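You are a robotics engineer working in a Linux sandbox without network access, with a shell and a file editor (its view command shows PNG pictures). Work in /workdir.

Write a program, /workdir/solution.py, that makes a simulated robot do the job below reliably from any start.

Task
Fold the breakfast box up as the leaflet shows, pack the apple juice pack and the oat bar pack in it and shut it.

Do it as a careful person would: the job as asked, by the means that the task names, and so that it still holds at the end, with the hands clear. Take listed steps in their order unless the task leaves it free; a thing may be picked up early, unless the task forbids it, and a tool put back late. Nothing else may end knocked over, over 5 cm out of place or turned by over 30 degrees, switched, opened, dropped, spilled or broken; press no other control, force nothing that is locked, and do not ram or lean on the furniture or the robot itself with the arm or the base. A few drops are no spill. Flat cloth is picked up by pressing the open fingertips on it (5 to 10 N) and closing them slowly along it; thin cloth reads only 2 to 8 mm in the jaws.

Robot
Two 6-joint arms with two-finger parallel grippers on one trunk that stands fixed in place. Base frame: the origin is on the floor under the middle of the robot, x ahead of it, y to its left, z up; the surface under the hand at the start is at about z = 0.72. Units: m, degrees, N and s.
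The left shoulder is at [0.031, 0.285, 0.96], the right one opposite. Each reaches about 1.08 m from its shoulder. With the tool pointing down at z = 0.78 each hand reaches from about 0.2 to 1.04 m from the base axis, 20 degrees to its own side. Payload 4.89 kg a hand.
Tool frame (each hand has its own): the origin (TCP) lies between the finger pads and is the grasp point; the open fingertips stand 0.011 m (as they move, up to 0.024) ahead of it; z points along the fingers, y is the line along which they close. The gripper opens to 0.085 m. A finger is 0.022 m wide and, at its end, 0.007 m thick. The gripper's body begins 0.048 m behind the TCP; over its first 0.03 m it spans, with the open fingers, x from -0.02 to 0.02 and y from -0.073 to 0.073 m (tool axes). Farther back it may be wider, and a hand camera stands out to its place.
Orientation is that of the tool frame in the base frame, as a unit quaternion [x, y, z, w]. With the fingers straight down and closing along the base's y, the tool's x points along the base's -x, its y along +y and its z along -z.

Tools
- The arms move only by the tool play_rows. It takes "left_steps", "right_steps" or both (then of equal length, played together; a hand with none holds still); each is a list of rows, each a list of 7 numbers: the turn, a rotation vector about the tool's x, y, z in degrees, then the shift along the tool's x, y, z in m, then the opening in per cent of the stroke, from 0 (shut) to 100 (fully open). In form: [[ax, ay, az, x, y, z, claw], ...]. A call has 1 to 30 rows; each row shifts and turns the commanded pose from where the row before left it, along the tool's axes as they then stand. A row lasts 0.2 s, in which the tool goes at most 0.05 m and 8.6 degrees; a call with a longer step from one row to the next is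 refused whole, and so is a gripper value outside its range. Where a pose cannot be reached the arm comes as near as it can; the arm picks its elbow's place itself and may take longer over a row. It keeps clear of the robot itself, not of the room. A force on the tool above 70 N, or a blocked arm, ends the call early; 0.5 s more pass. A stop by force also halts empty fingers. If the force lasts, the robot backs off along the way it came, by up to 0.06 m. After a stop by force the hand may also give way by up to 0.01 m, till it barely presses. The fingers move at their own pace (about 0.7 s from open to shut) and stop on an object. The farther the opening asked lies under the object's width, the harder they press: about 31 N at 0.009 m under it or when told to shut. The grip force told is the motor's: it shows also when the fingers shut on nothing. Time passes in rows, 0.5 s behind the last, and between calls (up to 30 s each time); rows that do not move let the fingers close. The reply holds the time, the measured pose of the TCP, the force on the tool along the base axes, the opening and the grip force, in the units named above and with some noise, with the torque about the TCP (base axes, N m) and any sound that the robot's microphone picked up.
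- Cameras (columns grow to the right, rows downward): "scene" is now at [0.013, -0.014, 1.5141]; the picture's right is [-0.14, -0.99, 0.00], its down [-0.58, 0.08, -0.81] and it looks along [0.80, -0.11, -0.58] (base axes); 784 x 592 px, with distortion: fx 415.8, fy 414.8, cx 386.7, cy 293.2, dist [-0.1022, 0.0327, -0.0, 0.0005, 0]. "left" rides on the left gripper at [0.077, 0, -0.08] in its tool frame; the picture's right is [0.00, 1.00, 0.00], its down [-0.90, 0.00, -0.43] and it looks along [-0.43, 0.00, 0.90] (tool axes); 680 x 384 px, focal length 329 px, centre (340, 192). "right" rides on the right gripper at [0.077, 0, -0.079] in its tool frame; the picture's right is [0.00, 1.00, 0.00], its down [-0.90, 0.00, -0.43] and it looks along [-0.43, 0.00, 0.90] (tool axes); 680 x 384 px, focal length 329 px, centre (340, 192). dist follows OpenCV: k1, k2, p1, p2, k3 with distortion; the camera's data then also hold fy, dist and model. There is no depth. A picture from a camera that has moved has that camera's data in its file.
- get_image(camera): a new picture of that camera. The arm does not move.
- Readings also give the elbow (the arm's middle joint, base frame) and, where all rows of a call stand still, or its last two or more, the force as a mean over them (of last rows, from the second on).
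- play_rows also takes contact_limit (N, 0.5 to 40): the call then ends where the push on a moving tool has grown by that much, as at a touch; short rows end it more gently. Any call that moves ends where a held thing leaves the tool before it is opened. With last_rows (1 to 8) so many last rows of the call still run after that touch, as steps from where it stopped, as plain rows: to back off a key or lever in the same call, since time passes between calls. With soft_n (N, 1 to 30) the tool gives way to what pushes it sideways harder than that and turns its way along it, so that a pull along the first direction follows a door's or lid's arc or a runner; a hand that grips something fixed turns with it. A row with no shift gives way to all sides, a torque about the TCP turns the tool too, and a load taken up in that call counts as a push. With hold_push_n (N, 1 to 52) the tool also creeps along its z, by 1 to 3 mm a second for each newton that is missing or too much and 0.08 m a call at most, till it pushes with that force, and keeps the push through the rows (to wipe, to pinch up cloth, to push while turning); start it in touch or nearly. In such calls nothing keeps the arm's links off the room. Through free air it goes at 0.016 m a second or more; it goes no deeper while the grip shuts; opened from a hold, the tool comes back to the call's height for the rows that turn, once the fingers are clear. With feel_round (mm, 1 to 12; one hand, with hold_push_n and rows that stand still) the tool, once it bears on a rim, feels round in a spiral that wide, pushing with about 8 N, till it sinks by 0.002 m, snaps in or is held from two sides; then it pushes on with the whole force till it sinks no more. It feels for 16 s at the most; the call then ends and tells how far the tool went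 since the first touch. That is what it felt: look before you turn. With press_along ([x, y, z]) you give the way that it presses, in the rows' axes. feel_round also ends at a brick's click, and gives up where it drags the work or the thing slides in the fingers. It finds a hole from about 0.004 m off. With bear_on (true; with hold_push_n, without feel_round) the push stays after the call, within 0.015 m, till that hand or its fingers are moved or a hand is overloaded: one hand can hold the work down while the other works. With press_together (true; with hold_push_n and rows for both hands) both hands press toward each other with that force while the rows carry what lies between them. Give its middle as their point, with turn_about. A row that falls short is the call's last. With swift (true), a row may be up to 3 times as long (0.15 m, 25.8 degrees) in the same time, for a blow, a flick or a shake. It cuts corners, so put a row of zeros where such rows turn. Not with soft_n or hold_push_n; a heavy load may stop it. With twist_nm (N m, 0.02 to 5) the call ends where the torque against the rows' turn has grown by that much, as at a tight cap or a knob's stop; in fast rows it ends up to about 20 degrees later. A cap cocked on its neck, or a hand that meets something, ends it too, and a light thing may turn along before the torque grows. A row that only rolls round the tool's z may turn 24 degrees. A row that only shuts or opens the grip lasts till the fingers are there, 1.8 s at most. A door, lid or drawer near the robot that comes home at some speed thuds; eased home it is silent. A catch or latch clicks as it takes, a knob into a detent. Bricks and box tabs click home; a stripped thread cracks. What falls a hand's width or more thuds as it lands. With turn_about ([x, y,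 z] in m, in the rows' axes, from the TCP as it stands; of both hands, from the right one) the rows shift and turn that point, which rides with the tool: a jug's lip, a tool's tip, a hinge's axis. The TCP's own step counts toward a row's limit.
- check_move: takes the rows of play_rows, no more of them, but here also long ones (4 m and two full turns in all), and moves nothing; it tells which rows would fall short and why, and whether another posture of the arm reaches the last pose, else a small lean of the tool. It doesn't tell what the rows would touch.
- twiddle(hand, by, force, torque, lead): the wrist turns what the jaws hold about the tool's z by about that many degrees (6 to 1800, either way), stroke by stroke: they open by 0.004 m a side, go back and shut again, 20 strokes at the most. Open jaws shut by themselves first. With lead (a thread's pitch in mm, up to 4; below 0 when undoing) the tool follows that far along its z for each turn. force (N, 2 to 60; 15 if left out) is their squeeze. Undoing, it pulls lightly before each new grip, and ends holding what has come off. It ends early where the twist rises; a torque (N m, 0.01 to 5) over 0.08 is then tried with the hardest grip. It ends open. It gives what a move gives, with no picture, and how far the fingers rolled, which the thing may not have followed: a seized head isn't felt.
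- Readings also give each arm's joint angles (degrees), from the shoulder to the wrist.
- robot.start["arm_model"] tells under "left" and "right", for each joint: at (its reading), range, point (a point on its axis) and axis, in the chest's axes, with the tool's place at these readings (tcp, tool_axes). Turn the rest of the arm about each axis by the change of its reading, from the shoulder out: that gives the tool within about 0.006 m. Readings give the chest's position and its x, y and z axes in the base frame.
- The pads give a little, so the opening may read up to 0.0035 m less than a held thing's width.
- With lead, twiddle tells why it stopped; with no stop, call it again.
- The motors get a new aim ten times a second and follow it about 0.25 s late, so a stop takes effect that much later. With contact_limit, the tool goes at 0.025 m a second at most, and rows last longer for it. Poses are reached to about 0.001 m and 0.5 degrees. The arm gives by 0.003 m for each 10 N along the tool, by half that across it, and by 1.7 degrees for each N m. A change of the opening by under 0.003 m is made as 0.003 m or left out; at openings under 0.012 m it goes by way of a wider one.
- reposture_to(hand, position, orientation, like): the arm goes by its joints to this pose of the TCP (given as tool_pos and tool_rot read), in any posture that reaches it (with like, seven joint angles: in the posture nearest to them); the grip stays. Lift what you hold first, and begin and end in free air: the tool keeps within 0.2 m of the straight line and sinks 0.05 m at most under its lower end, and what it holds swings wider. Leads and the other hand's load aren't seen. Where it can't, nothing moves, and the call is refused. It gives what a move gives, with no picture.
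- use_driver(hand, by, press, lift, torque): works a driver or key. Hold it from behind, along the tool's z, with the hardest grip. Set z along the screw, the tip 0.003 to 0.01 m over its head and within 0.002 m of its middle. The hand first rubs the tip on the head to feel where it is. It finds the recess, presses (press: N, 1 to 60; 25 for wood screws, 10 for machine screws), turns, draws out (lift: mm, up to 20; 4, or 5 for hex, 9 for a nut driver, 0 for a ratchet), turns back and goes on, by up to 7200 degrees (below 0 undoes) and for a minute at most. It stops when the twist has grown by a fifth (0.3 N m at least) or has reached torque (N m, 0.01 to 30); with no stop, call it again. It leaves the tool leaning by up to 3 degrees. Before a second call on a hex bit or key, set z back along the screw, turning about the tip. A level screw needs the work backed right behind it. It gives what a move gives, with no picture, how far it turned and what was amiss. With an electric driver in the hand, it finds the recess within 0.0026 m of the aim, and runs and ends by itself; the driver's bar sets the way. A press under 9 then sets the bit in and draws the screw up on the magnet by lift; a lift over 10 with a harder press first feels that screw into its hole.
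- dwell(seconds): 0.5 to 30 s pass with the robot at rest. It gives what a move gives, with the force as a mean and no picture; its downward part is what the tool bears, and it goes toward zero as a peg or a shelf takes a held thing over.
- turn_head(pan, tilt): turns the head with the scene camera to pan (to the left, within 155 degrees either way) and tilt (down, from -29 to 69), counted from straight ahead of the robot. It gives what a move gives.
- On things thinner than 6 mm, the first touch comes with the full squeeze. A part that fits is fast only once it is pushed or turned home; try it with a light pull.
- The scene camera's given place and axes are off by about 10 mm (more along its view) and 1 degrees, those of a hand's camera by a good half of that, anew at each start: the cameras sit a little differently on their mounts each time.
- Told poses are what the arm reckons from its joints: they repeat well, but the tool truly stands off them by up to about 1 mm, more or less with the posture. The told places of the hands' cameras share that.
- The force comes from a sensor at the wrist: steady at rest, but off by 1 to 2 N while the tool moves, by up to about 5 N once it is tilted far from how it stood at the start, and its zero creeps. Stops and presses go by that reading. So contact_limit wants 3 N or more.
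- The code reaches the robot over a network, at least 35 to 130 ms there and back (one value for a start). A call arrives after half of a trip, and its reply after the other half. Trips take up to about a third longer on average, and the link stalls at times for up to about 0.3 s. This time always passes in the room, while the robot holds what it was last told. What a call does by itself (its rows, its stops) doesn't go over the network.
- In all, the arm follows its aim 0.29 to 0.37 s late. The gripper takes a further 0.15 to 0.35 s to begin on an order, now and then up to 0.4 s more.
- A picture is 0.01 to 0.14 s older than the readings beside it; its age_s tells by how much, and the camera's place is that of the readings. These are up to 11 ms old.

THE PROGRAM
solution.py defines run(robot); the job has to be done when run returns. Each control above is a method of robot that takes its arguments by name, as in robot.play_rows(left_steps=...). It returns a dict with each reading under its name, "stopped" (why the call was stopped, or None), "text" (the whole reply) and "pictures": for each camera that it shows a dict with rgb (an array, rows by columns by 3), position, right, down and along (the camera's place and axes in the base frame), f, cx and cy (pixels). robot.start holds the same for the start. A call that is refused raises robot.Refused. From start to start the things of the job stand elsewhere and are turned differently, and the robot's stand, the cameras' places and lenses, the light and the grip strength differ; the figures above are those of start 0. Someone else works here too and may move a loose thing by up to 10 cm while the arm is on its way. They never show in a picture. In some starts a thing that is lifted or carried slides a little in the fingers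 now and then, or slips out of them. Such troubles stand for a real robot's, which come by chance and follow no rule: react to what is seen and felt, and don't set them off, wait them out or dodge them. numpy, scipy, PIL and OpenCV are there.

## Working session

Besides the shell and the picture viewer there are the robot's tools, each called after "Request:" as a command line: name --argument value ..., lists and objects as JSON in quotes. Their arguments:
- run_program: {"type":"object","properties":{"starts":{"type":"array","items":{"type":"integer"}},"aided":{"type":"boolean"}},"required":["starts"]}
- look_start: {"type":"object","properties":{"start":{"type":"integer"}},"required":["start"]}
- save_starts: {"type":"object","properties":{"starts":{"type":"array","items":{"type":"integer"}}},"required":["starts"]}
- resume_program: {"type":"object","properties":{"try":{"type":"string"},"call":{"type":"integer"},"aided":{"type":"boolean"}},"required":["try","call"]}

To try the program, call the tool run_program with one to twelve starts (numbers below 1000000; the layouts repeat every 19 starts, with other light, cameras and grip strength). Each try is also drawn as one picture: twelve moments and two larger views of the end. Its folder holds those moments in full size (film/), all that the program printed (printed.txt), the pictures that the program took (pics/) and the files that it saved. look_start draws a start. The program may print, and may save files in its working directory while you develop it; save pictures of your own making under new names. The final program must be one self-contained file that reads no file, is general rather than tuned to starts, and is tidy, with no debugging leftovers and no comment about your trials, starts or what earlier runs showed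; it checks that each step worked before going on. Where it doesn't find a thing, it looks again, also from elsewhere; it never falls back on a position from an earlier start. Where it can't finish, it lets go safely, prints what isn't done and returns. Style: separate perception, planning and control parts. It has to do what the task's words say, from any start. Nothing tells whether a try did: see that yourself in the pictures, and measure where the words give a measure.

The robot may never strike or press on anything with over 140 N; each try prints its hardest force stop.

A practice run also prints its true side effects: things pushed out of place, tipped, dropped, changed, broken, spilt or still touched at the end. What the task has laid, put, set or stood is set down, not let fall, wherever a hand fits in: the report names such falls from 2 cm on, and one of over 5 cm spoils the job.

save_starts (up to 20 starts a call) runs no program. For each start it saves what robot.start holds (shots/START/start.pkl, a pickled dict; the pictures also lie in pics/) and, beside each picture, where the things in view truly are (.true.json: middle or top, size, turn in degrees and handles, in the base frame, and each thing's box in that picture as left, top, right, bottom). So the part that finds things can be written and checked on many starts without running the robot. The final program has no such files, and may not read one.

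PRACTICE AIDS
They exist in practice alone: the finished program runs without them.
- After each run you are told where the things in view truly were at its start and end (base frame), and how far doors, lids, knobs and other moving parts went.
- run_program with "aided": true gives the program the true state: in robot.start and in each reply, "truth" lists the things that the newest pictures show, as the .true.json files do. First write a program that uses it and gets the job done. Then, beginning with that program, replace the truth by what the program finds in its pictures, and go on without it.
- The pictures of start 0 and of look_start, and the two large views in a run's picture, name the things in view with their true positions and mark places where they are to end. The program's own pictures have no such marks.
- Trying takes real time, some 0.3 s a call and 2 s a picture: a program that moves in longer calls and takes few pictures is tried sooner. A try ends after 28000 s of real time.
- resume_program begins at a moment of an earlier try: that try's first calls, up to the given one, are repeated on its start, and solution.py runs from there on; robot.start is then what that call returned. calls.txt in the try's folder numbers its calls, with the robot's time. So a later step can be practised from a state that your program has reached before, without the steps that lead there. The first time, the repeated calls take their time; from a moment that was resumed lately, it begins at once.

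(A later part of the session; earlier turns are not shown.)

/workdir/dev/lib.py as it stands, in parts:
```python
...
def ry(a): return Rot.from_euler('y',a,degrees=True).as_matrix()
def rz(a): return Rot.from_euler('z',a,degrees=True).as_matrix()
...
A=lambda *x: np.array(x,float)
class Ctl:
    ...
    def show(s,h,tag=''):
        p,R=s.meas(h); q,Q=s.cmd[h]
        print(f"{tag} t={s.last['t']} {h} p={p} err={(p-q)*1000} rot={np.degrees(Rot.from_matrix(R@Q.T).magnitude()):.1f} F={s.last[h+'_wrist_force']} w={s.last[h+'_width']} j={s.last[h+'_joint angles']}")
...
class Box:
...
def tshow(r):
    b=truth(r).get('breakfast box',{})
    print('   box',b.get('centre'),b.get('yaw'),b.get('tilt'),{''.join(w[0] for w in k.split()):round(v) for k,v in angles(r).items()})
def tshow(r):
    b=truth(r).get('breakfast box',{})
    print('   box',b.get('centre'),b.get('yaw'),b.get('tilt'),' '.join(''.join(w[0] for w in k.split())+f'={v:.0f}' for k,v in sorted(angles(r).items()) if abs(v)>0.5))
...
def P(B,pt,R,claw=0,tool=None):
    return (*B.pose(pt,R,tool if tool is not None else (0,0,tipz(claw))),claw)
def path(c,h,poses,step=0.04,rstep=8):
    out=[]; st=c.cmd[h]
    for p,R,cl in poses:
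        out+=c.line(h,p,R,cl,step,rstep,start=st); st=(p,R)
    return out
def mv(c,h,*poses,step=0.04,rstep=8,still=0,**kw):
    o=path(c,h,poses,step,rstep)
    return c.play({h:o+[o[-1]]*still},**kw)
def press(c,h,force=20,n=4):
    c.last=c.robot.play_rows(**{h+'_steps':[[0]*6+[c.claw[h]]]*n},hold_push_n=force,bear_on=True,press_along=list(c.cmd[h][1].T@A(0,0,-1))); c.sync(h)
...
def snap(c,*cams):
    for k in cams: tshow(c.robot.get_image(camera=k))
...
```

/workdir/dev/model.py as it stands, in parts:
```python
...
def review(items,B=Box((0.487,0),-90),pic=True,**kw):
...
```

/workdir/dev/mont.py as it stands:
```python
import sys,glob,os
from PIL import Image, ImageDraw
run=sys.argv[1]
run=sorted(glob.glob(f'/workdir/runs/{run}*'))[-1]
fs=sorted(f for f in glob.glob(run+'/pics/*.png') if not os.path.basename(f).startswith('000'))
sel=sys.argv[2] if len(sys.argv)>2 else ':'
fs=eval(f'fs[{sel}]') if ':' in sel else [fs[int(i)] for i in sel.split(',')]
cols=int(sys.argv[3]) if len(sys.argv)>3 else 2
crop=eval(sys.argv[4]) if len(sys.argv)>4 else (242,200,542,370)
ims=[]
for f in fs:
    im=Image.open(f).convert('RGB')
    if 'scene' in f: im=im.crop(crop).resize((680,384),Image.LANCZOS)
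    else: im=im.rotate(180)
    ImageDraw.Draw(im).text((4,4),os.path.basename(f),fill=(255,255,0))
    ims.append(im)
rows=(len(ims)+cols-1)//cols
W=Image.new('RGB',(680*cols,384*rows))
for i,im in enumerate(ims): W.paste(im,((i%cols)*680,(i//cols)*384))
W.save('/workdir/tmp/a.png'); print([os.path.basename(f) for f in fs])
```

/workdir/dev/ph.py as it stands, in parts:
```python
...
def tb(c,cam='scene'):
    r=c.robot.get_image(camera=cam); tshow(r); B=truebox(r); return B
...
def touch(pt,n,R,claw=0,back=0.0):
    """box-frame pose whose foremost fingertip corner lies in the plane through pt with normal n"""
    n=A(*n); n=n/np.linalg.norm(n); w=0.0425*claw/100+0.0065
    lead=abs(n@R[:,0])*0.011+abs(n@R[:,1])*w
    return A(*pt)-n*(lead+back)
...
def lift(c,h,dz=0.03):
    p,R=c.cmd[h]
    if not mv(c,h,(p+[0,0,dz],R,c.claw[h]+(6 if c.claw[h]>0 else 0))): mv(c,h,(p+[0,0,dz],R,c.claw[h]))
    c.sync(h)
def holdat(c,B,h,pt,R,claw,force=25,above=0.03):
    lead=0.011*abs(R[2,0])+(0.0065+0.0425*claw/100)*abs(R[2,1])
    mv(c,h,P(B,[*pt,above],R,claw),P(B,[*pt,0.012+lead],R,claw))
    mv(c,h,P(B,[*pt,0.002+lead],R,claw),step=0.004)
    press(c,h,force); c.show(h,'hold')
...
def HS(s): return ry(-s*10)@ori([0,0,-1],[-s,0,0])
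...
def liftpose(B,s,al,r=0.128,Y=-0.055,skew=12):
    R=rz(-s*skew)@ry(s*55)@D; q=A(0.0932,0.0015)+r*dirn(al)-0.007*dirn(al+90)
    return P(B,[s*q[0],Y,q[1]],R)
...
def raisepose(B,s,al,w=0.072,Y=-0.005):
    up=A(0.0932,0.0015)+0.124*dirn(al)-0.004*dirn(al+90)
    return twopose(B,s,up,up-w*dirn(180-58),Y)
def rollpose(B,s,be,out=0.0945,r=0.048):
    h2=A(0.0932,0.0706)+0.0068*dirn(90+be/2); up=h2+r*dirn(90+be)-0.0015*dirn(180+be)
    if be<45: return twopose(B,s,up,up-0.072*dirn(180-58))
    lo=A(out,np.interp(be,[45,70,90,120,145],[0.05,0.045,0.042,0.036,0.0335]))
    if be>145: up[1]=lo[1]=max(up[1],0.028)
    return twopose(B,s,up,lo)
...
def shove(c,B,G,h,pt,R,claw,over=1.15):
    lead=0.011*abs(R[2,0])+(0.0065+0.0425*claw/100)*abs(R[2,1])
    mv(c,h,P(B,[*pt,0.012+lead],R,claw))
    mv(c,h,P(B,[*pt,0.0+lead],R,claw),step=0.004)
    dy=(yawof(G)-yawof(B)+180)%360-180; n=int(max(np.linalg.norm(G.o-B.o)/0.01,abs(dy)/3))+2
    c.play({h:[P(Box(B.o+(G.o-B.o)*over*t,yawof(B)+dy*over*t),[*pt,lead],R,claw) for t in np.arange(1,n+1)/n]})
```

Request:
resume_program --try "029_start17" --call 55 --aided true

```text
start 17: the program ran to its end; ended at 161 s after 46 calls; force stops 2, the hardest at 99 N; side effects: togo is still touched; picture: runs/030_start17/film.png
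truly, at the start (base frame, m): breakfast box middle [0.597, 0.054, 0.721], turned -90.0 degrees; apple juice pack middle [0.688, 0.334, 0.736], turned 81.0 degrees; breakfast box inside top [0.601, 0.054, 0.723], turned -90.0 degrees; oat bar pack middle [0.837, -0.156, 0.729], turned 22.0 degrees; green hopper middle [0.64, 0.515, 0.767], turned -83.0 degrees; breakfast box right inner wall middle [0.596, -0.149, 0.721], turned to 0.0 degrees (shut 90.0, open 0.0); breakfast box right wall top middle [0.596, -0.112, 0.721], turned to 0.0 degrees (shut 90.0, open 0.0); hopper lid middle [0.535, 0.5, 0.733], turned -80.0 degrees; breakfast box left inner wall middle [0.598, 0.257, 0.721], turned to 0.0 degrees (shut 90.0, open 0.0); breakfast box right outer wall middle [0.596, -0.074, 0.721], turned to -0.0 degrees (shut 90.0, open 0.0); chute middle [0.63, 0.62, 0.762], turned -85.0 degrees; breakfast box left wall top middle [0.598, 0.22, 0.721], turned to 0.0 degrees (shut 90.0, open 0.0); breakfast box right back ear middle [0.688, -0.063, 0.721], turned to 0.0 degrees (shut 90.0, open 0.0); breakfast box right front ear middle [0.504, -0.062, 0.721], turned to -0.0 degrees (shut 90.0, open 0.0); paddle wheel middle [0.531, 0.603, 0.738], turned 8.0 degrees; breakfast box left outer wall middle [0.598, 0.182, 0.721], turned to -0.0 degrees (shut 90.0, open 0.0)
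truly, at the end (base frame, m): breakfast box middle [0.49, 0.005, 0.721], turned -85.0 degrees; apple juice pack middle [0.688, 0.334, 0.736], turned 81.0 degrees; breakfast box inside top [0.494, 0.005, 0.723], turned -85.0 degrees; breakfast box front wall middle [0.428, 0.0, 0.756], turned to 84.6 degrees (shut 90.0, open 0.0); breakfast box back wall middle [0.55, 0.01, 0.756], turned to 86.7 degrees (shut 90.0, open 0.0); breakfast box left outer wall middle [0.478, 0.133, 0.722], turned to 0.0 degrees (shut 90.0, open 0.0); breakfast box left front ear middle [0.402, 0.109, 0.753], turned to -36.9 degrees (shut 90.0, open 0.0); breakfast box right lid wing middle [0.595, -0.094, 0.838], turned to -1.2 degrees (shut 90.0, open 0.0); breakfast box right front ear middle [0.462, -0.089, 0.757], turned to 87.9 degrees (shut 90.0, open 0.0); breakfast box left back ear middle [0.557, 0.122, 0.754], turned to -39.2 degrees (shut 90.0, open 0.0); breakfast box right back ear middle [0.533, -0.087, 0.756], turned to 77.4 degrees (shut 90.0, open 0.0); breakfast box left wall top middle [0.475, 0.17, 0.722], turned to 0.1 degrees (shut 90.0, open 0.0); breakfast box lid middle [0.585, 0.013, 0.838], turned to -31.0 degrees (shut 90.0, open 0.0); breakfast box right outer wall middle [0.501, -0.122, 0.722], turned to 0.0 degrees (shut 90.0, open 0.0); breakfast box left lid wing middle [0.575, 0.121, 0.838], turned to 0.0 degrees (shut 90.0, open 0.0); breakfast box right wall top middle [0.504, -0.16, 0.722], turned to 0.1 degrees (shut 90.0, open 0.0)
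truly, parts that move: breakfast box right inner wall turns from 90 (shut) to 0 (open) degrees: 0 at the start, 0 to 0 on the way, -0 at the end; breakfast box right wall top turns from 90 (shut) to 0 (open) degrees: 0 at the start, 0 to 0.1 on the way, 0.1 at the end; breakfast box left inner wall turns from 90 (shut) to 0 (open) degrees: 0 at the start, 0 to 0 on the way, -0 at the end; breakfast box right outer wall turns from 90 (shut) to 0 (open) degrees: -0 at the start, -0 to 0.2 on the way, 0 at the end; breakfast box left wall top turns from 90 (shut) to 0 (open) degrees: 0 at the start, 0 to 0.1 on the way, 0.1 at the end; breakfast box right back ear turns from 90 (shut) to 0 (open) degrees: 0 at the start, -66.1 to 132.5 on the way, 77.4 at the end; breakfast box right front ear turns from 90 (shut) to 0 (open) degrees: -0 at the start, -68 to 150 on the way, 87.9 at the end; breakfast box left outer wall turns from 90 (shut) to 0 (open) degrees: -0 at the start, -0 to -0 on the way, 0 at the end
 rbe=77 rfe=88
   box [0.489, 0.004, 0.721] -85.0 0 bw=87 fw=85 lbe=-39 lfe=-37 rbe=77 rfe=88 rlw=-1
 t=140.4 r p=[ 0.5    -0.1847  0.8047] e=[-1.5 -0.3 -0.8] r=0.1 F=[2.0, 2.6, 2.9] w=0.0725
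   box [0.489, 0.004, 0.721] -85.0 0 bw=87 fw=85 lbe=-39 lfe=-37 rbe=77 rfe=88 rlw=-1
 t=141.9 r p=[ 0.4968 -0.1466  0.8201] e=[-1.3 -0.2 -0.3] r=0.1 F=[1.4, 2.4, 1.6] w=0.0725
   box [0.489, 0.004, 0.721] -85.0 0 bw=87 fw=85 lbe=-39 lfe=-37 rbe=77 rfe=88 rlw=-1
 t=143.2 r p=[ 0.4942 -0.1247  0.8221] e=[-2.1  0.3 -0.9] r=0.1 F=[2.4, 2.7, 2.1] w=0.0725
   box [0.489, 0.004, 0.721] -85.0 0 bw=87 fw=85 lbe=-39 lfe=-37 rbe=77 rfe=88 rlw=-1
 t=145.2 r p=[ 0.4915 -0.085   0.8078] e=[-1.3  0.2 -0.9] r=0.3 F=[1.6, 2.2, 2.4] w=0.0725
   box [0.489, 0.004, 0.721] -85.0 0 bw=87 fw=85 lbe=-39 lfe=-37 l=-31 rbe=77 rfe=88 rlw=-1
 t=146.7 r p=[ 0.4906 -0.0759  0.7981] e=[-1.3 -0.5 -0.6] r=0.2 F=[1.4, 2.4, 2.4] w=0.0693
   box [0.489, 0.004, 0.721] -85.0 0 bw=87 fw=85 lbe=-39 lfe=-37 l=-31 rbe=77 rfe=88 rlw=-1
   box [0.489, 0.004, 0.721] -85.0 0 bw=87 fw=85 lbe=-39 lfe=-37 l=-31 rbe=77 rfe=88 rlw=-1
   box [0.489, 0.004, 0.721] -85.0 0 bw=87 fw=85 lbe=-39 lfe=-37 l=-31 rbe=77 rfe=88 rlw=-1
 t=148.5 r p=[ 0.4903 -0.0719  0.7868] e=[-1.3 -0.3 -0.2] r=0.3 F=[1.5, 0.8, 0.8] w=0.0573
   box [0.489, 0.004, 0.721] -85.0 0 bw=87 fw=85 lbe=-39 lfe=-37 l=-31 rbe=77 rfe=88 rlw=-1
 t=150.2 r p=[ 0.4901 -0.0729  0.7772] e=[-1.6 -0.5 -0.6] r=0.3 F=[0.1, -0.2, 0.8] w=0.0413
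   box [0.489, 0.004, 0.721] -85.0 0 bw=87 fw=85 lbe=-39 lfe=-37 rbe=77 rfe=88 rlw=-1
   box [0.489, 0.004, 0.721] -85.0 0 bw=87 fw=85 lbe=-39 lfe=-37 l=-31 rbe=77 rfe=88
   box [0.489, 0.004, 0.721] -85.0 0 bw=87 fw=85 lbe=-39 lfe=-37 l=-31 rbe=77 rfe=88
 t=152.0 r p=[ 0.4902 -0.0793  0.7706] e=[-2.  -0.8 -0.5] r=0.1 F=[0.3, 0.6, 0.5] w=0.024
   box [0.489, 0.004, 0.721] -85.0 0 bw=87 fw=85 lbe=-39 lfe=-37 l=-31 rbe=77 rfe=88
 t=153.8 r p=[ 0.4913 -0.0845  0.7706] e=[-1.4  0.  -1. ] r=0.1 F=[0.4, 1.4, -0.4] w=0.012
   box [0.489, 0.004, 0.721] -85.0 0 bw=87 fw=85 lbe=-39 lfe=-37 l=-31 rbe=77 rfe=88
   box [0.489, 0.004, 0.721] -85.0 0 bw=87 fw=85 lbe=-39 lfe=-37 l=-31 rbe=77 rfe=88
 t=156.6 r p=[ 0.4912 -0.0846  0.7704] e=[-1.5 -0.1 -1.2] r=0.2 F=[0.3, 0.3, -0.3] w=0.0032
   box [0.49, 0.005, 0.722] -85.0 0 bw=87 fw=85 lbe=-39 lfe=-37 l=-31 rbe=77 rfe=90
   box [0.49, 0.005, 0.721] -85.0 0 bw=87 fw=85 lbe=-39 lfe=-37 l=-31 rbe=77 rfe=88
   box [0.49, 0.005, 0.721] -85.0 0 bw=87 fw=85 lbe=-39 lfe=-37 l=-31 rbe=77 rfe=88 rlw=-1
```

```bash
cd /workdir && head -20 runs/030_start17/printed.txt; python3 dev/mont.py 030 0:9 3 "(232,200,552,380)"; cat runs/030_start17/calls.txt | sed -n 55,80p | tr '\n' ';'
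```

```text
   box [0.49, -0.003, 0.721] -88.0 0 bw=86 fw=93 lbe=-39 lfe=-37 l=-32 rbe=-36 rfe=-37
   box [0.485, 0.0, 0.721] -89.0 0 bw=86 fw=88 lbe=-39 lfe=-37 l=-32 rfe=-37
 t=107.1 r p=[ 0.4578 -0.0806  0.7574] e=[-0.4  0.4  0.2] r=0.2 F=[2.1, 0.8, 2.1] w=0.0
   box [0.486, 0.0, 0.721] -88.0 0 bw=86 fw=86 lbe=-39 lfe=-37 l=-32 rbe=-36 rfe=150
   box [0.486, 0.0, 0.721] -88.0 0 bw=86 fw=86 lbe=-39 lfe=-37 l=-32 rbe=-36 rfe=150
   box [0.486, 0.0, 0.721] -88.0 0 bw=86 fw=85 lbe=-39 lfe=-37 l=-32 rbe=-36 rfe=88
 t=122.6 r p=[ 0.5154 -0.0792  0.7573] e=[0.8 0.8 0.1] r=0.3 F=[0.8, 0.9, 2.4] w=0.0
   box [0.49, 0.004, 0.721] -85.0 0 bw=88 fw=85 lbe=-39 lfe=-37 rbe=132 rfe=88 rlw=-1
   box [0.49, 0.004, 0.721] -85.0 0 bw=88 fw=85 lbe=-39 lfe=-37 rbe=132 rfe=88 rlw=-1
   box [0.49, 0.004, 0.721] -85.0 0 bw=87 fw=85 lbe=-39 lfe=-37 rbe=77 rfe=88 rlw=-1
   box [0.49, 0.004, 0.721] -85.0 0 bw=87 fw=85 lbe=-39 lfe=-37 rbe=77 rfe=88 rlw=-1
  STOP stopped in row 7 (right hand): the force on the tool passed its limit at 99 N (the readings are from after the stop); the commanded pose is 
  STOP stopped in row 3 (right hand): the force on the tool passed its limit at 70 N (the readings are from after the stop); the commanded pose is 
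 t=135.0 r p=[ 0.4546 -0.2706  0.7387] e=[0. 0. 0.] r=0.0 F=[1.1, 2.4, 4.3] w=0.0
   box [0.489, 0.004, 0.721] -85.0 0 bw=87 fw=85 lbe=-39 lfe=-37 l=-31 rbe=77 rfe=88
   box [0.489, 0.004, 0.721] -85.0 0 bw=87 fw=85 lbe=-39 lfe=-37 rbe=77 rfe=88 rlw=-1
 t=140.4 r p=[ 0.5    -0.1847  0.8047] e=[-1.5 -0.3 -0.8] r=0.1 F=[2.0, 2.6, 2.9] w=0.0725
   box [0.489, 0.004, 0.721] -85.0 0 bw=87 fw=85 lbe=-39 lfe=-37 rbe=77 rfe=88 rlw=-1
 t=141.9 r p=[ 0.4968 -0.1466  0.8201] e=[-1.3 -0.2 -0.3] r=0.1 F=[1.4, 2.4, 1.6] w=0.0725
   box [0.489, 0.004, 0.721] -85.0 0 bw=87 fw=85 lbe=-39 lfe=-37 rbe=77 rfe=88 rlw=-1
['073_scene.png', '074_scene.png', '082_scene.png', '088_scene.png', '090_scene.png', '095_scene.png', '097_scene.png', '098_scene.png', '102_scene.png']
55 91.2 s get_image;56 91.3 s get_image;57 92.7 s play_rows;58 96.0 s play_rows;59 96.9 s play_rows;60 98.4 s play_rows;61 99.6 s play_rows;62 101.1 s play_rows;63 101.4 s get_image;64 103.6 s play_rows;65 107.1 s play_rows;66 113.7 s dwell;67 113.8 s get_image;68 116.6 s play_rows;69 117.0 s get_image;70 119.1 s play_rows;71 122.6 s play_rows;72 129.2 s dwell;73 129.3 s get_image;74 131.4 s play_rows;75 131.6 s get_image;76 131.8 s get_image;77 133.8 s play_rows;78 135.0 s play_rows;79 138.0 s play_rows;80 138.1 s get_image;
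```

View /workdir/tmp/a.png

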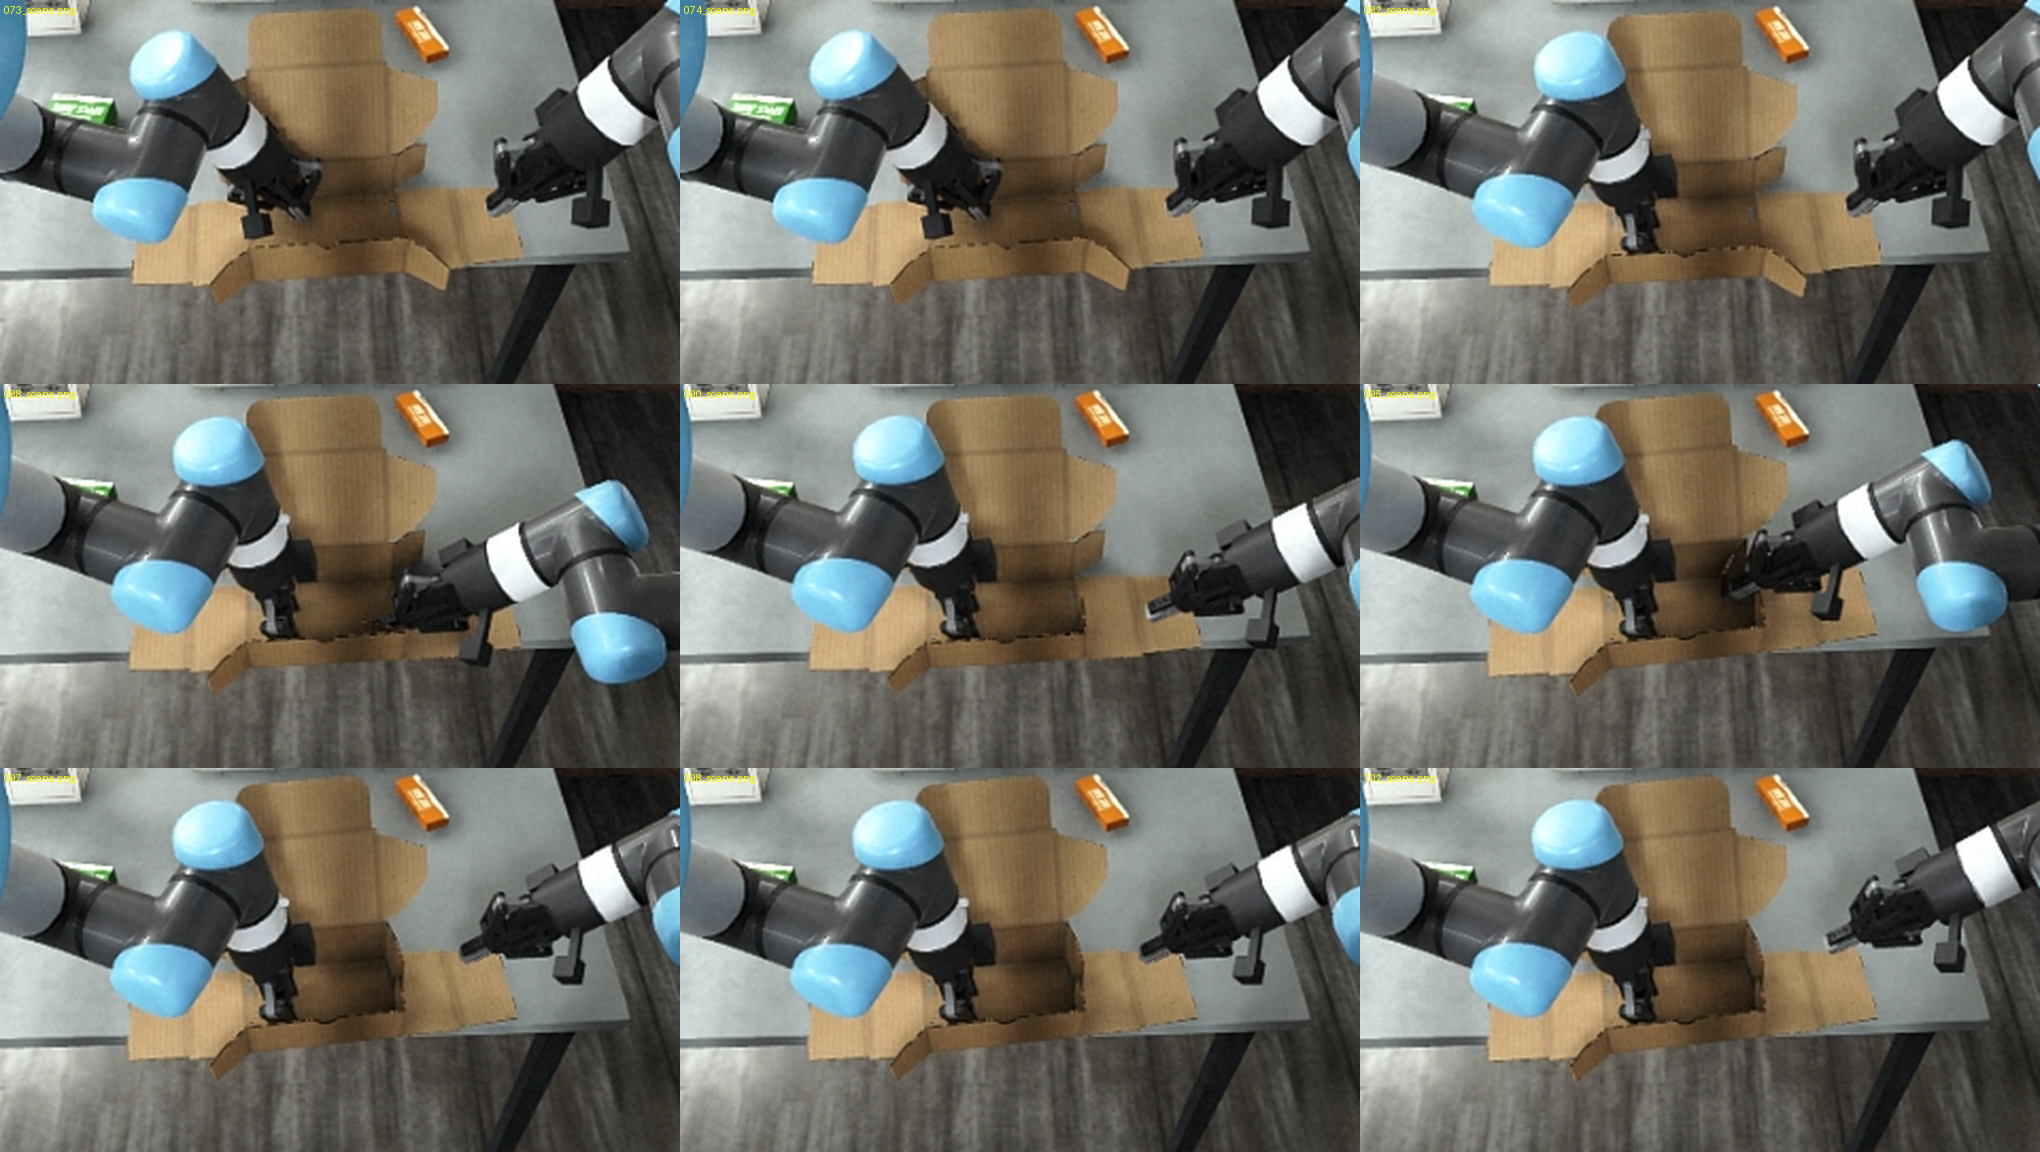

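```bash
cd /workdir && cat >> dev/ph.py <<'E'

def earR(s,tilt=50): return ry(s*tilt)@D
def earpose(B,s,e,ph,r=0.04,z=0.022,lean=0.001):
    tilt=np.interp(ph,[10,60],[58,50]) if e>0 else 42
    R=earR(s,tilt)
    if ph<0: return P(B,[s*0.128,e*(0.0725+lean-0.054*np.sin(np.radians(ph))),0.026],R)
    t=np.radians(ph); d=A(s*np.cos(t),-e*np.sin(t),0); n=A(-s*np.sin(t),-e*np.cos(t),0)
    return P(B,touch(A(s*0.0899,e*(0.059+lean),np.interp(ph,[10,60],[0.026,z]))+r*d,n,R,back=0.0015),R)
def ears(c,B,s,top=148):
    h='right' if s>0 else 'left'
    for e in (-1,1):
        p,R,_=earpose(B,s,e,-55); Rb=B.R.T@R
        mv(c,h,P(B,[s*0.19,e*0.04,0.06],Rb),P(B,[s*0.175,e*0.118,0.055],Rb),(p,R,0))
        mv(c,h,*[earpose(B,s,e,t) for t in (-30,-15,0,10,20,35,50,65,80,95,110,122,134,top)],step=0.03); tshow(c.last)
        c.robot.dwell(seconds=5)
        mv(c,h,*[earpose(B,s,e,t) for t in (130,110,90,70)],P(B,[s*0.17,e*0.03,0.05],earR(s))); tshow(c.last)
def side(c,B,s):
    h='right' if s>0 else 'left'; R=rz(-s*12)@ry(s*55)@D
    mv(c,h,P(B,[s*0.27,-0.058,0.04],R),P(B,[s*0.262,-0.058,0.02],R))
    assert mv(c,h,P(B,[s*0.256,-0.058,-0.012],R),P(B,[s*0.222,-0.055,-0.029],R),step=0.005,contact_limit=10)
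    mv(c,h,*[liftpose(B,s,a) for a in (-5,5,15,25,35,45)],liftpose(B,s,55,0.124,-0.005,0),step=0.02); tshow(c.last)
    mv(c,h,*[raisepose(B,s,55+k,0.012*k) for k in (1,2,3,4,5,6)],still=2)
    mv(c,h,*[raisepose(B,s,a) for a in (70,80,90)],step=0.015); tshow(c.last)
    for bes in ((10,20,30,45),(52,60,68,76),(84,92,100,108),(114,120,126,132,138),(144,150,156,162)):
        mv(c,h,*[rollpose(B,s,b) for b in bes],step=0.01); c.show(h); tshow(c.last)
        if bes[0] in (84,144): snap(c,h)
E
cd dev && cat > t1.py <<'E'
from model import *
from ph import *
I=Box((0,0),0); I.o=A(0,0,0)
L=P(I,[-0.02,0,0.003],D,60); g={'bw':86,'l':-33,'fw':90}
items=[({**g,'rfe':max(p,-40)},L,earpose(I,1,-1,p)) for p in (-55,-30,45,148)]+[({**g,'rfe':87,'rbe':max(p,-40)},L,earpose(I,1,1,p)) for p in (-55,-30,0,20,45,148)]
review(items,pic=False)
E
python3 t1.py | grep -v '^   L' | cut -c1-330
cd ..; cat > solution.py <<'E'
import sys,os,time,pickle
sys.path.insert(0,'/workdir/dev')
from ph import *
def run(robot):
    c=Ctl(robot)
    B=tb(c)
    lift(c,'left',0.03); mv(c,'left',P(B,[-0.02,0,0.04],D,60))
    shove(c,B,Box((0.481,0),-90),'left',(-0.02,0),D,60); press(c,'left',25); B=tb(c)
    ears(c,B,1); B=tb(c)
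    lift(c,'left',0.09); mv(c,'left',P(B,[-0.03,0,0.09],HS(1),25)); holdat(c,B,'left',(-0.04,0.003),HS(1),25); B=tb(c)
    side(c,B,1)
    mv(c,'right',*[rollpose(B,1,b) for b in (167,172,177)],step=0.01,still=2); c.show('right'); tshow(c.last)
    p,R=c.cmd['right']; mv(c,'right',(p,R,0),still=5); c.show('right'); snap(c,'right')
    mv(c,'right',(p,R,30),still=5); mv(c,'right',(p+[0,0,0.09],R,36)); snap(c,'scene','right')
E
```

```text
{'bw': 86, 'l': -33, 'fw': 90, 'rfe': -40} 
   R  | hh 123
{'bw': 86, 'l': -33, 'fw': 90, 'rfe': -30} 
   R pad+/rfe:2 pad-/rfe:2 fing+/rfe:4 fing-/rfe:4 | hh 113
{'bw': 86, 'l': -33, 'fw': 90, 'rfe': 45} 
   R pad+/rfe:1 fing+/rfe:2 pad-/rfe:4 | hh 90
{'bw': 86, 'l': -33, 'fw': 90, 'rfe': 148} 
   R pad+/rfe:0 fing+/rfe:1 pad-/rfe:2 | hh 29
{'bw': 86, 'l': -33, 'fw': 90, 'rfe': 87, 'rbe': -40} 
   R  | hh 127
{'bw': 86, 'l': -33, 'fw': 90, 'rfe': 87, 'rbe': -30} 
   R pad+/rbe:0 pad-/rbe:0 fing+/rbe:1 fing-/rbe:3 | hh 116
{'bw': 86, 'l': -33, 'fw': 90, 'rfe': 87, 'rbe': 0} 
   R fing+/rbe:0 pad+/rbe:0 pad-/rbe:0 fing-/rbe:1 | hh 103
{'bw': 86, 'l': -33, 'fw': 90, 'rfe': 87, 'rbe': 20} 
   R pad+/rbe:0 fing+/rbe:1 pad-/rbe:1 fing-/rbe:6 | hh 99
{'bw': 86, 'l': -33, 'fw': 90, 'rfe': 87, 'rbe': 45} 
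   R pad+/rbe:0 fing+/rbe:1 pad-/rbe:2 | hh 91
{'bw': 86, 'l': -33, 'fw': 90, 'rfe': 87, 'rbe': 148} 
   R pad+/rbe:1 fing+/rbe:3 pad-/rbe:3 cam/rlw:5 | hh 38
left 0.487 [30,35,110,145,90,30] [30,35,110,145,90,30] [30,35,110,145,90,30] [30,35,110,145,90,30] [30,35,110,145,90,30] [30,35,110,145,90,30] [30,35,110,145,90,30] [30,35,110,145,90,30] [30,35,110,145,90,30] [30,35,110,145,90,30]
left 0.6 [25,43,94,137,90,25] [25,43,94,137,90,25] [25,43,94,137,90,25] [25,43,94,137,90,25] [25,43,94,137,90,25] [25,43,94,137,90,25] [25,43,94,137,90,25] [25,43,94,137,90,25] [25,43,94,137,90,25] [25,43,94,137,90,25]
right 0.487 [-4,26,152,175,48,-5] [-4,27,149,173,48,-5] [-3,29,140,167,48,-4] [6,34,134,174,48,8] [-7,43,115,147,33,-13] [-7,42,118,149,33,-14] [-8,40,123,151,33,-15] [-8,39,125,152,34,-14] [-6,37,128,157,38,-10] [2,39,127,169,40,4]
right 0.6 [-3,30,135,163,48,-4] [-3,31,132,161,48,-3] [-2,35,122,156,48,-3] [5,39,117,161,48,7] [-6,51,95,137,32,-11] [-6,50,98,138,33,-11] [-7,47,104,141,33,-12] [-6,46,106,142,34,-12] [-5,44,109,147,38,-8] [2,45,109,156,40,3]
```

Request:
resume_program --try "029_start17" --call 55 --aided true

```text
start 17: the program ran to its end; ended at 167 s after 42 calls; force stops 0; side effects: togo is still touched; picture: runs/031_start17/film.png
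truly, at the start (base frame, m): breakfast box middle [0.597, 0.054, 0.721], turned -90.0 degrees; apple juice pack middle [0.688, 0.334, 0.736], turned 81.0 degrees; breakfast box inside top [0.601, 0.054, 0.723], turned -90.0 degrees; oat bar pack middle [0.837, -0.156, 0.729], turned 22.0 degrees; green hopper middle [0.64, 0.515, 0.767], turned -83.0 degrees; breakfast box right inner wall middle [0.596, -0.149, 0.721], turned to 0.0 degrees (shut 90.0, open 0.0); breakfast box right wall top middle [0.596, -0.112, 0.721], turned to 0.0 degrees (shut 90.0, open 0.0); hopper lid middle [0.535, 0.5, 0.733], turned -80.0 degrees; breakfast box left inner wall middle [0.598, 0.257, 0.721], turned to 0.0 degrees (shut 90.0, open 0.0); breakfast box right outer wall middle [0.596, -0.074, 0.721], turned to -0.0 degrees (shut 90.0, open 0.0); chute middle [0.63, 0.62, 0.762], turned -85.0 degrees; breakfast box left wall top middle [0.598, 0.22, 0.721], turned to 0.0 degrees (shut 90.0, open 0.0); breakfast box right back ear middle [0.688, -0.063, 0.721], turned to 0.0 degrees (shut 90.0, open 0.0); breakfast box right front ear middle [0.504, -0.062, 0.721], turned to -0.0 degrees (shut 90.0, open 0.0); paddle wheel middle [0.531, 0.603, 0.738], turned 8.0 degrees; breakfast box left outer wall middle [0.598, 0.182, 0.721], turned to -0.0 degrees (shut 90.0, open 0.0)
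truly, at the end (base frame, m): breakfast box middle [0.483, 0.0, 0.721], turned -88.0 degrees; apple juice pack middle [0.688, 0.334, 0.736], turned 81.0 degrees; breakfast box inside top [0.487, 0.0, 0.723], turned -88.0 degrees; breakfast box right inner wall middle [0.487, -0.106, 0.797], turned to 62.4 degrees (shut 90.0, open 0.0); breakfast box back wall middle [0.547, 0.002, 0.756], turned to 83.1 degrees (shut 90.0, open 0.0); breakfast box front wall middle [0.422, -0.002, 0.756], turned to 86.1 degrees (shut 90.0, open 0.0); breakfast box left outer wall middle [0.48, 0.128, 0.721], turned to 0.0 degrees (shut 90.0, open 0.0); breakfast box right wall top middle [0.487, -0.136, 0.779], turned to 40.8 degrees (shut 90.0, open 0.0); breakfast box left front ear middle [0.403, 0.109, 0.754], turned to -36.9 degrees (shut 90.0, open 0.0); breakfast box right front ear middle [0.451, -0.093, 0.756], turned to 86.8 degrees (shut 90.0, open 0.0); breakfast box right back ear middle [0.523, -0.092, 0.758], turned to 83.4 degrees (shut 90.0, open 0.0); breakfast box right lid wing middle [0.59, -0.105, 0.835], turned to 0.0 degrees (shut 90.0, open 0.0); breakfast box right outer wall middle [0.487, -0.115, 0.749], turned to 51.3 degrees (shut 90.0, open 0.0); breakfast box left wall top middle [0.479, 0.166, 0.722], turned to 0.1 degrees (shut 90.0, open 0.0); breakfast box lid middle [0.587, 0.003, 0.835], turned to -31.6 degrees (shut 90.0, open 0.0); breakfast box left lid wing middle [0.583, 0.111, 0.835], turned to 0.0 degrees (shut 90.0, open 0.0)
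truly, parts that move: breakfast box right inner wall turns from 90 (shut) to 0 (open) degrees: 0 at the start, 0 to 111.7 on the way, 62.4 at the end; breakfast box right wall top turns from 90 (shut) to 0 (open) degrees: 0 at the start, 0 to 74.6 on the way, 40.8 at the end; breakfast box left inner wall turns from 90 (shut) to 0 (open) degrees: 0 at the start, 0 to 0 on the way, -0 at the end; breakfast box right outer wall turns from 90 (shut) to 0 (open) degrees: -0 at the start, -0 to 90.4 on the way, 51.3 at the end; breakfast box left wall top turns from 90 (shut) to 0 (open) degrees: 0 at the start, 0 to 0.1 on the way, 0.1 at the end; breakfast box right back ear turns from 90 (shut) to 0 (open) degrees: 0 at the start, -36.5 to 143.7 on the way, 83.4 at the end; breakfast box right front ear turns from 90 (shut) to 0 (open) degrees: -0 at the start, -36.9 to 149.1 on the way, 86.8 at the end; breakfast box left outer wall turns from 90 (shut) to 0 (open) degrees: -0 at the start, -0 to -0 on the way, 0 at the end
.0 0 bw=85 fw=88 lfe=-37 l=-32 rbe=-36 rfe=149
   box [0.483, 0.0, 0.721] -89.0 0 bw=85 fw=86 lfe=-37 l=-32 rbe=-36 rfe=87
   box [0.483, 0.0, 0.721] -89.0 0 bw=85 fw=86 lfe=-37 l=-32 rbe=144 rfe=87
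   box [0.483, 0.0, 0.721] -89.0 0 bw=82 fw=86 lfe=-37 l=-32 rbe=83 rfe=87
   box [0.483, 0.0, 0.721] -89.0 0 bw=82 fw=86 lfe=-37 l=-32 rbe=83 rfe=87
hold t=135.1 l p=[0.4857 0.0443 0.7474] e=[0. 0. 0.] r=0.0 F=[-3.8, 2.1, 25.8] w=0.022
   box [0.483, 0.0, 0.721] -89.0 0 bw=82 fw=86 lfe=-37 l=-32 rbe=83 rfe=87
   box [0.483, 0.0, 0.721] -88.0 0 bw=82 fw=86 lfe=-37 l=-32 rbe=83 rfe=87 riw=6 row=50 rwt=7
   box [0.483, 0.0, 0.721] -88.0 0 bw=82 fw=86 lfe=-37 l=-32 rbe=88 rfe=89 riw=6 row=85 rwt=6
 t=150.4 r p=[ 0.479  -0.0894  0.8088] e=[-0.6 -0.2  0.1] r=0.2 F=[2.2, 0.6, 4.4] w=0.0725
   box [0.483, 0.0, 0.721] -88.0 0 bw=82 fw=86 lfe=-37 l=-32 rbe=90 rfe=90 riw=14 row=90 rwt=29
 t=151.9 r p=[ 0.4794 -0.0799  0.7996] e=[ 0.  -0.6  0.9] r=0.3 F=[2.1, 1.4, 3.8] w=0.0673
   box [0.483, 0.0, 0.721] -88.0 0 bw=82 fw=86 lfe=-37 l=-32 rbe=90 rfe=90 riw=13 row=90 rwt=58
 t=154.1 r p=[ 0.4791 -0.0758  0.7874] e=[-0.2 -0.3  0.4] r=0.4 F=[0.6, 0.7, 3.2] w=0.058
   box [0.483, 0.0, 0.721] -88.0 0 bw=82 fw=86 lfe=-37 l=-32 rbe=90 rfe=90 riw=38 row=90 rwt=67
   box [0.483, 0.0, 0.721] -88.0 0 bw=82 fw=86 lfe=-37 l=-32 rbe=90 rfe=90 riw=38 row=90 rwt=67
 t=155.9 r p=[ 0.4797 -0.0763  0.7795] e=[0.4 0.  1.7] r=0.5 F=[0.4, -2.3, 4.8] w=0.0413
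   box [0.483, 0.0, 0.721] -88.0 0 bw=83 fw=86 lfe=-37 l=-32 rbe=90 rfe=90 riw=64 row=90 rwt=72
 t=158.0 r p=[ 0.4796 -0.0834  0.7726] e=[ 0.2 -1.   1.5] r=0.5 F=[-0.9, -3.2, 4.6] w=0.0232
   box [0.483, 0.0, 0.721] -88.0 0 bw=83 fw=86 lfe=-37 l=-32 rbe=90 rfe=90 riw=88 row=90 rwt=75
   box [0.483, 0.0, 0.721] -88.0 0 bw=83 fw=86 lfe=-37 l=-32 rbe=90 rfe=90 riw=88 row=90 rwt=75
  STOP stopped in row 5 (right hand): the held thing left the tool; the commanded pose is now the measured one
 t=160.5 r p=[ 0.4789 -0.089   0.7713] e=[0. 0. 0.] r=0.0 F=[0.2, -1.5, 0.6] w=0.0125
   box [0.483, 0.0, 0.721] -88.0 0 bw=83 fw=86 lfe=-37 l=-32 rbe=90 rfe=90 riw=107 row=90 rwt=69
 t=162.8 r p=[ 0.4786 -0.0902  0.7713] e=[-0.3 -1.2  0. ] r=0.3 F=[2.1, -3.1, 0.1] w=0.0092
   box [0.483, 0.0, 0.721] -88.0 0 bw=83 fw=86 lfe=-37 l=-32 rbe=90 rfe=90 riw=112 row=90 rwt=68
   box [0.483, 0.0, 0.721] -88.0 0 bw=83 fw=86 lfe=-37 l=-32 rbe=83 rfe=87 riw=62 row=51 rwt=41
   box [0.483, 0.0, 0.721] -88.0 0 bw=83 fw=86 lfe=-37 l=-32 rbe=83 rfe=87 riw=62 row=51 rwt=41
```

```bash
cd /workdir && head -5 runs/031_start17/printed.txt; python3 dev/mont.py 031 "-5:" 3 "(232,200,552,380)"; cat runs/031_start17/calls.txt | sed -n 55,100p | tr '\n' ';'
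```

```text
   box [0.49, -0.003, 0.721] -88.0 0 bw=86 fw=93 lfe=-37 l=-32 rbe=-36 rfe=-37
   box [0.482, 0.0, 0.721] -89.0 0 bw=86 fw=93 lfe=-37 l=-32 rbe=-36 rfe=-37
   box [0.483, 0.0, 0.721] -89.0 0 bw=85 fw=88 lfe=-37 l=-32 rbe=-36 rfe=149
   box [0.483, 0.0, 0.721] -89.0 0 bw=85 fw=86 lfe=-37 l=-32 rbe=-36 rfe=87
   box [0.483, 0.0, 0.721] -89.0 0 bw=85 fw=86 lfe=-37 l=-32 rbe=144 rfe=87
['114_right.png', '117_right.png', '121_right.png', '124_scene.png', '125_right.png']
55 91.2 s get_image;56 91.3 s get_image;57 92.3 s play_rows;58 93.6 s play_rows;59 94.5 s play_rows;60 96.0 s play_rows;61 97.2 s play_rows;62 99.3 s play_rows;63 99.4 s get_image;64 102.2 s play_rows;65 105.7 s play_rows;66 111.3 s dwell;67 113.2 s play_rows;68 115.2 s play_rows;69 118.7 s play_rows;70 124.3 s dwell;71 126.4 s play_rows;72 126.5 s get_image;73 127.8 s play_rows;74 131.0 s play_rows;75 132.3 s play_rows;76 133.6 s play_rows;77 135.1 s play_rows;78 135.3 s get_image;79 137.0 s play_rows;80 140.7 s play_rows;81 144.2 s play_rows;82 146.6 s play_rows;83 148.5 s play_rows;84 150.4 s play_rows;85 151.9 s play_rows;86 154.1 s play_rows;87 154.2 s get_image;88 155.9 s play_rows;89 158.0 s play_rows;90 158.1 s get_image;91 160.5 s play_rows;92 162.8 s play_rows;93 162.9 s get_image;94 165.2 s play_rows;95 166.7 s play_rows;96 166.8 s get_image;97 166.9 s get_image;
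```

View /workdir/tmp/a.png

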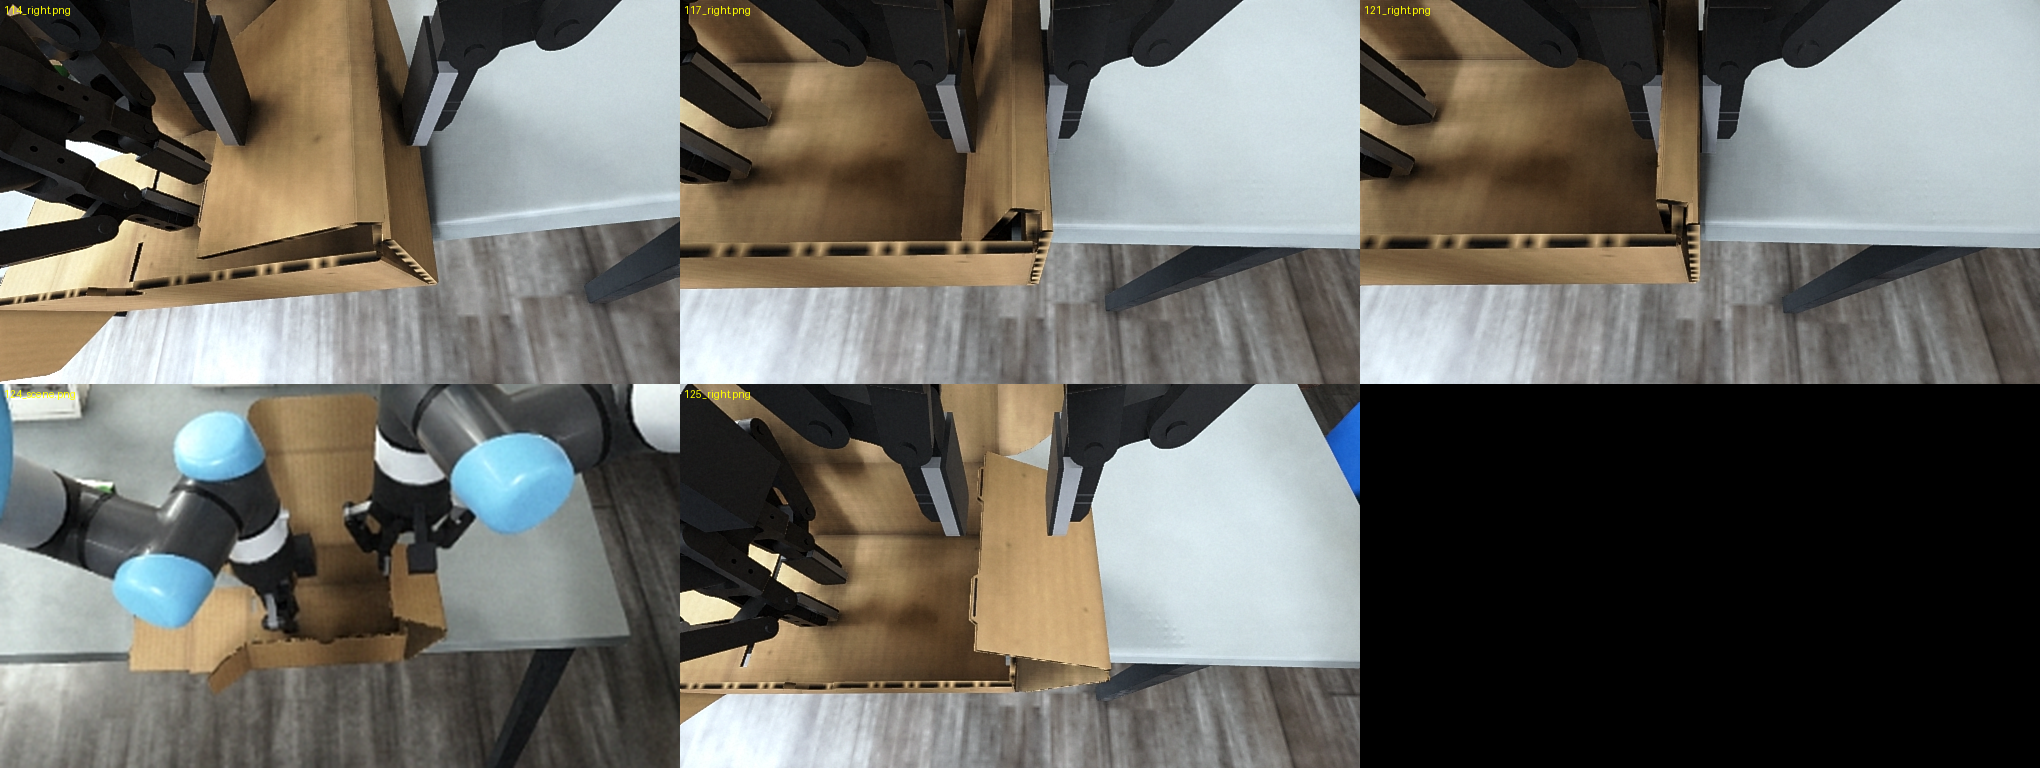

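```bash
cd /workdir && cat > solution.py <<'E'
import sys,os,time,pickle
sys.path.insert(0,'/workdir/dev')
from ph import *
def run(robot):
    c=Ctl(robot); c.claw['right']=0
    p,R=c.cmd['right']
    for d in (2,4,6,8,10):
        mv(c,'right',(p-[0,0,d/1000],R,0),step=0.001); c.show('right'); tshow(c.last)
    snap(c,'right'); p=c.cmd['right'][0]
    mv(c,'right',(p,R,30),still=5); mv(c,'right',(p+[0,0,0.09],R,36)); snap(c,'scene','right')
E
```

```text
(no output)
```

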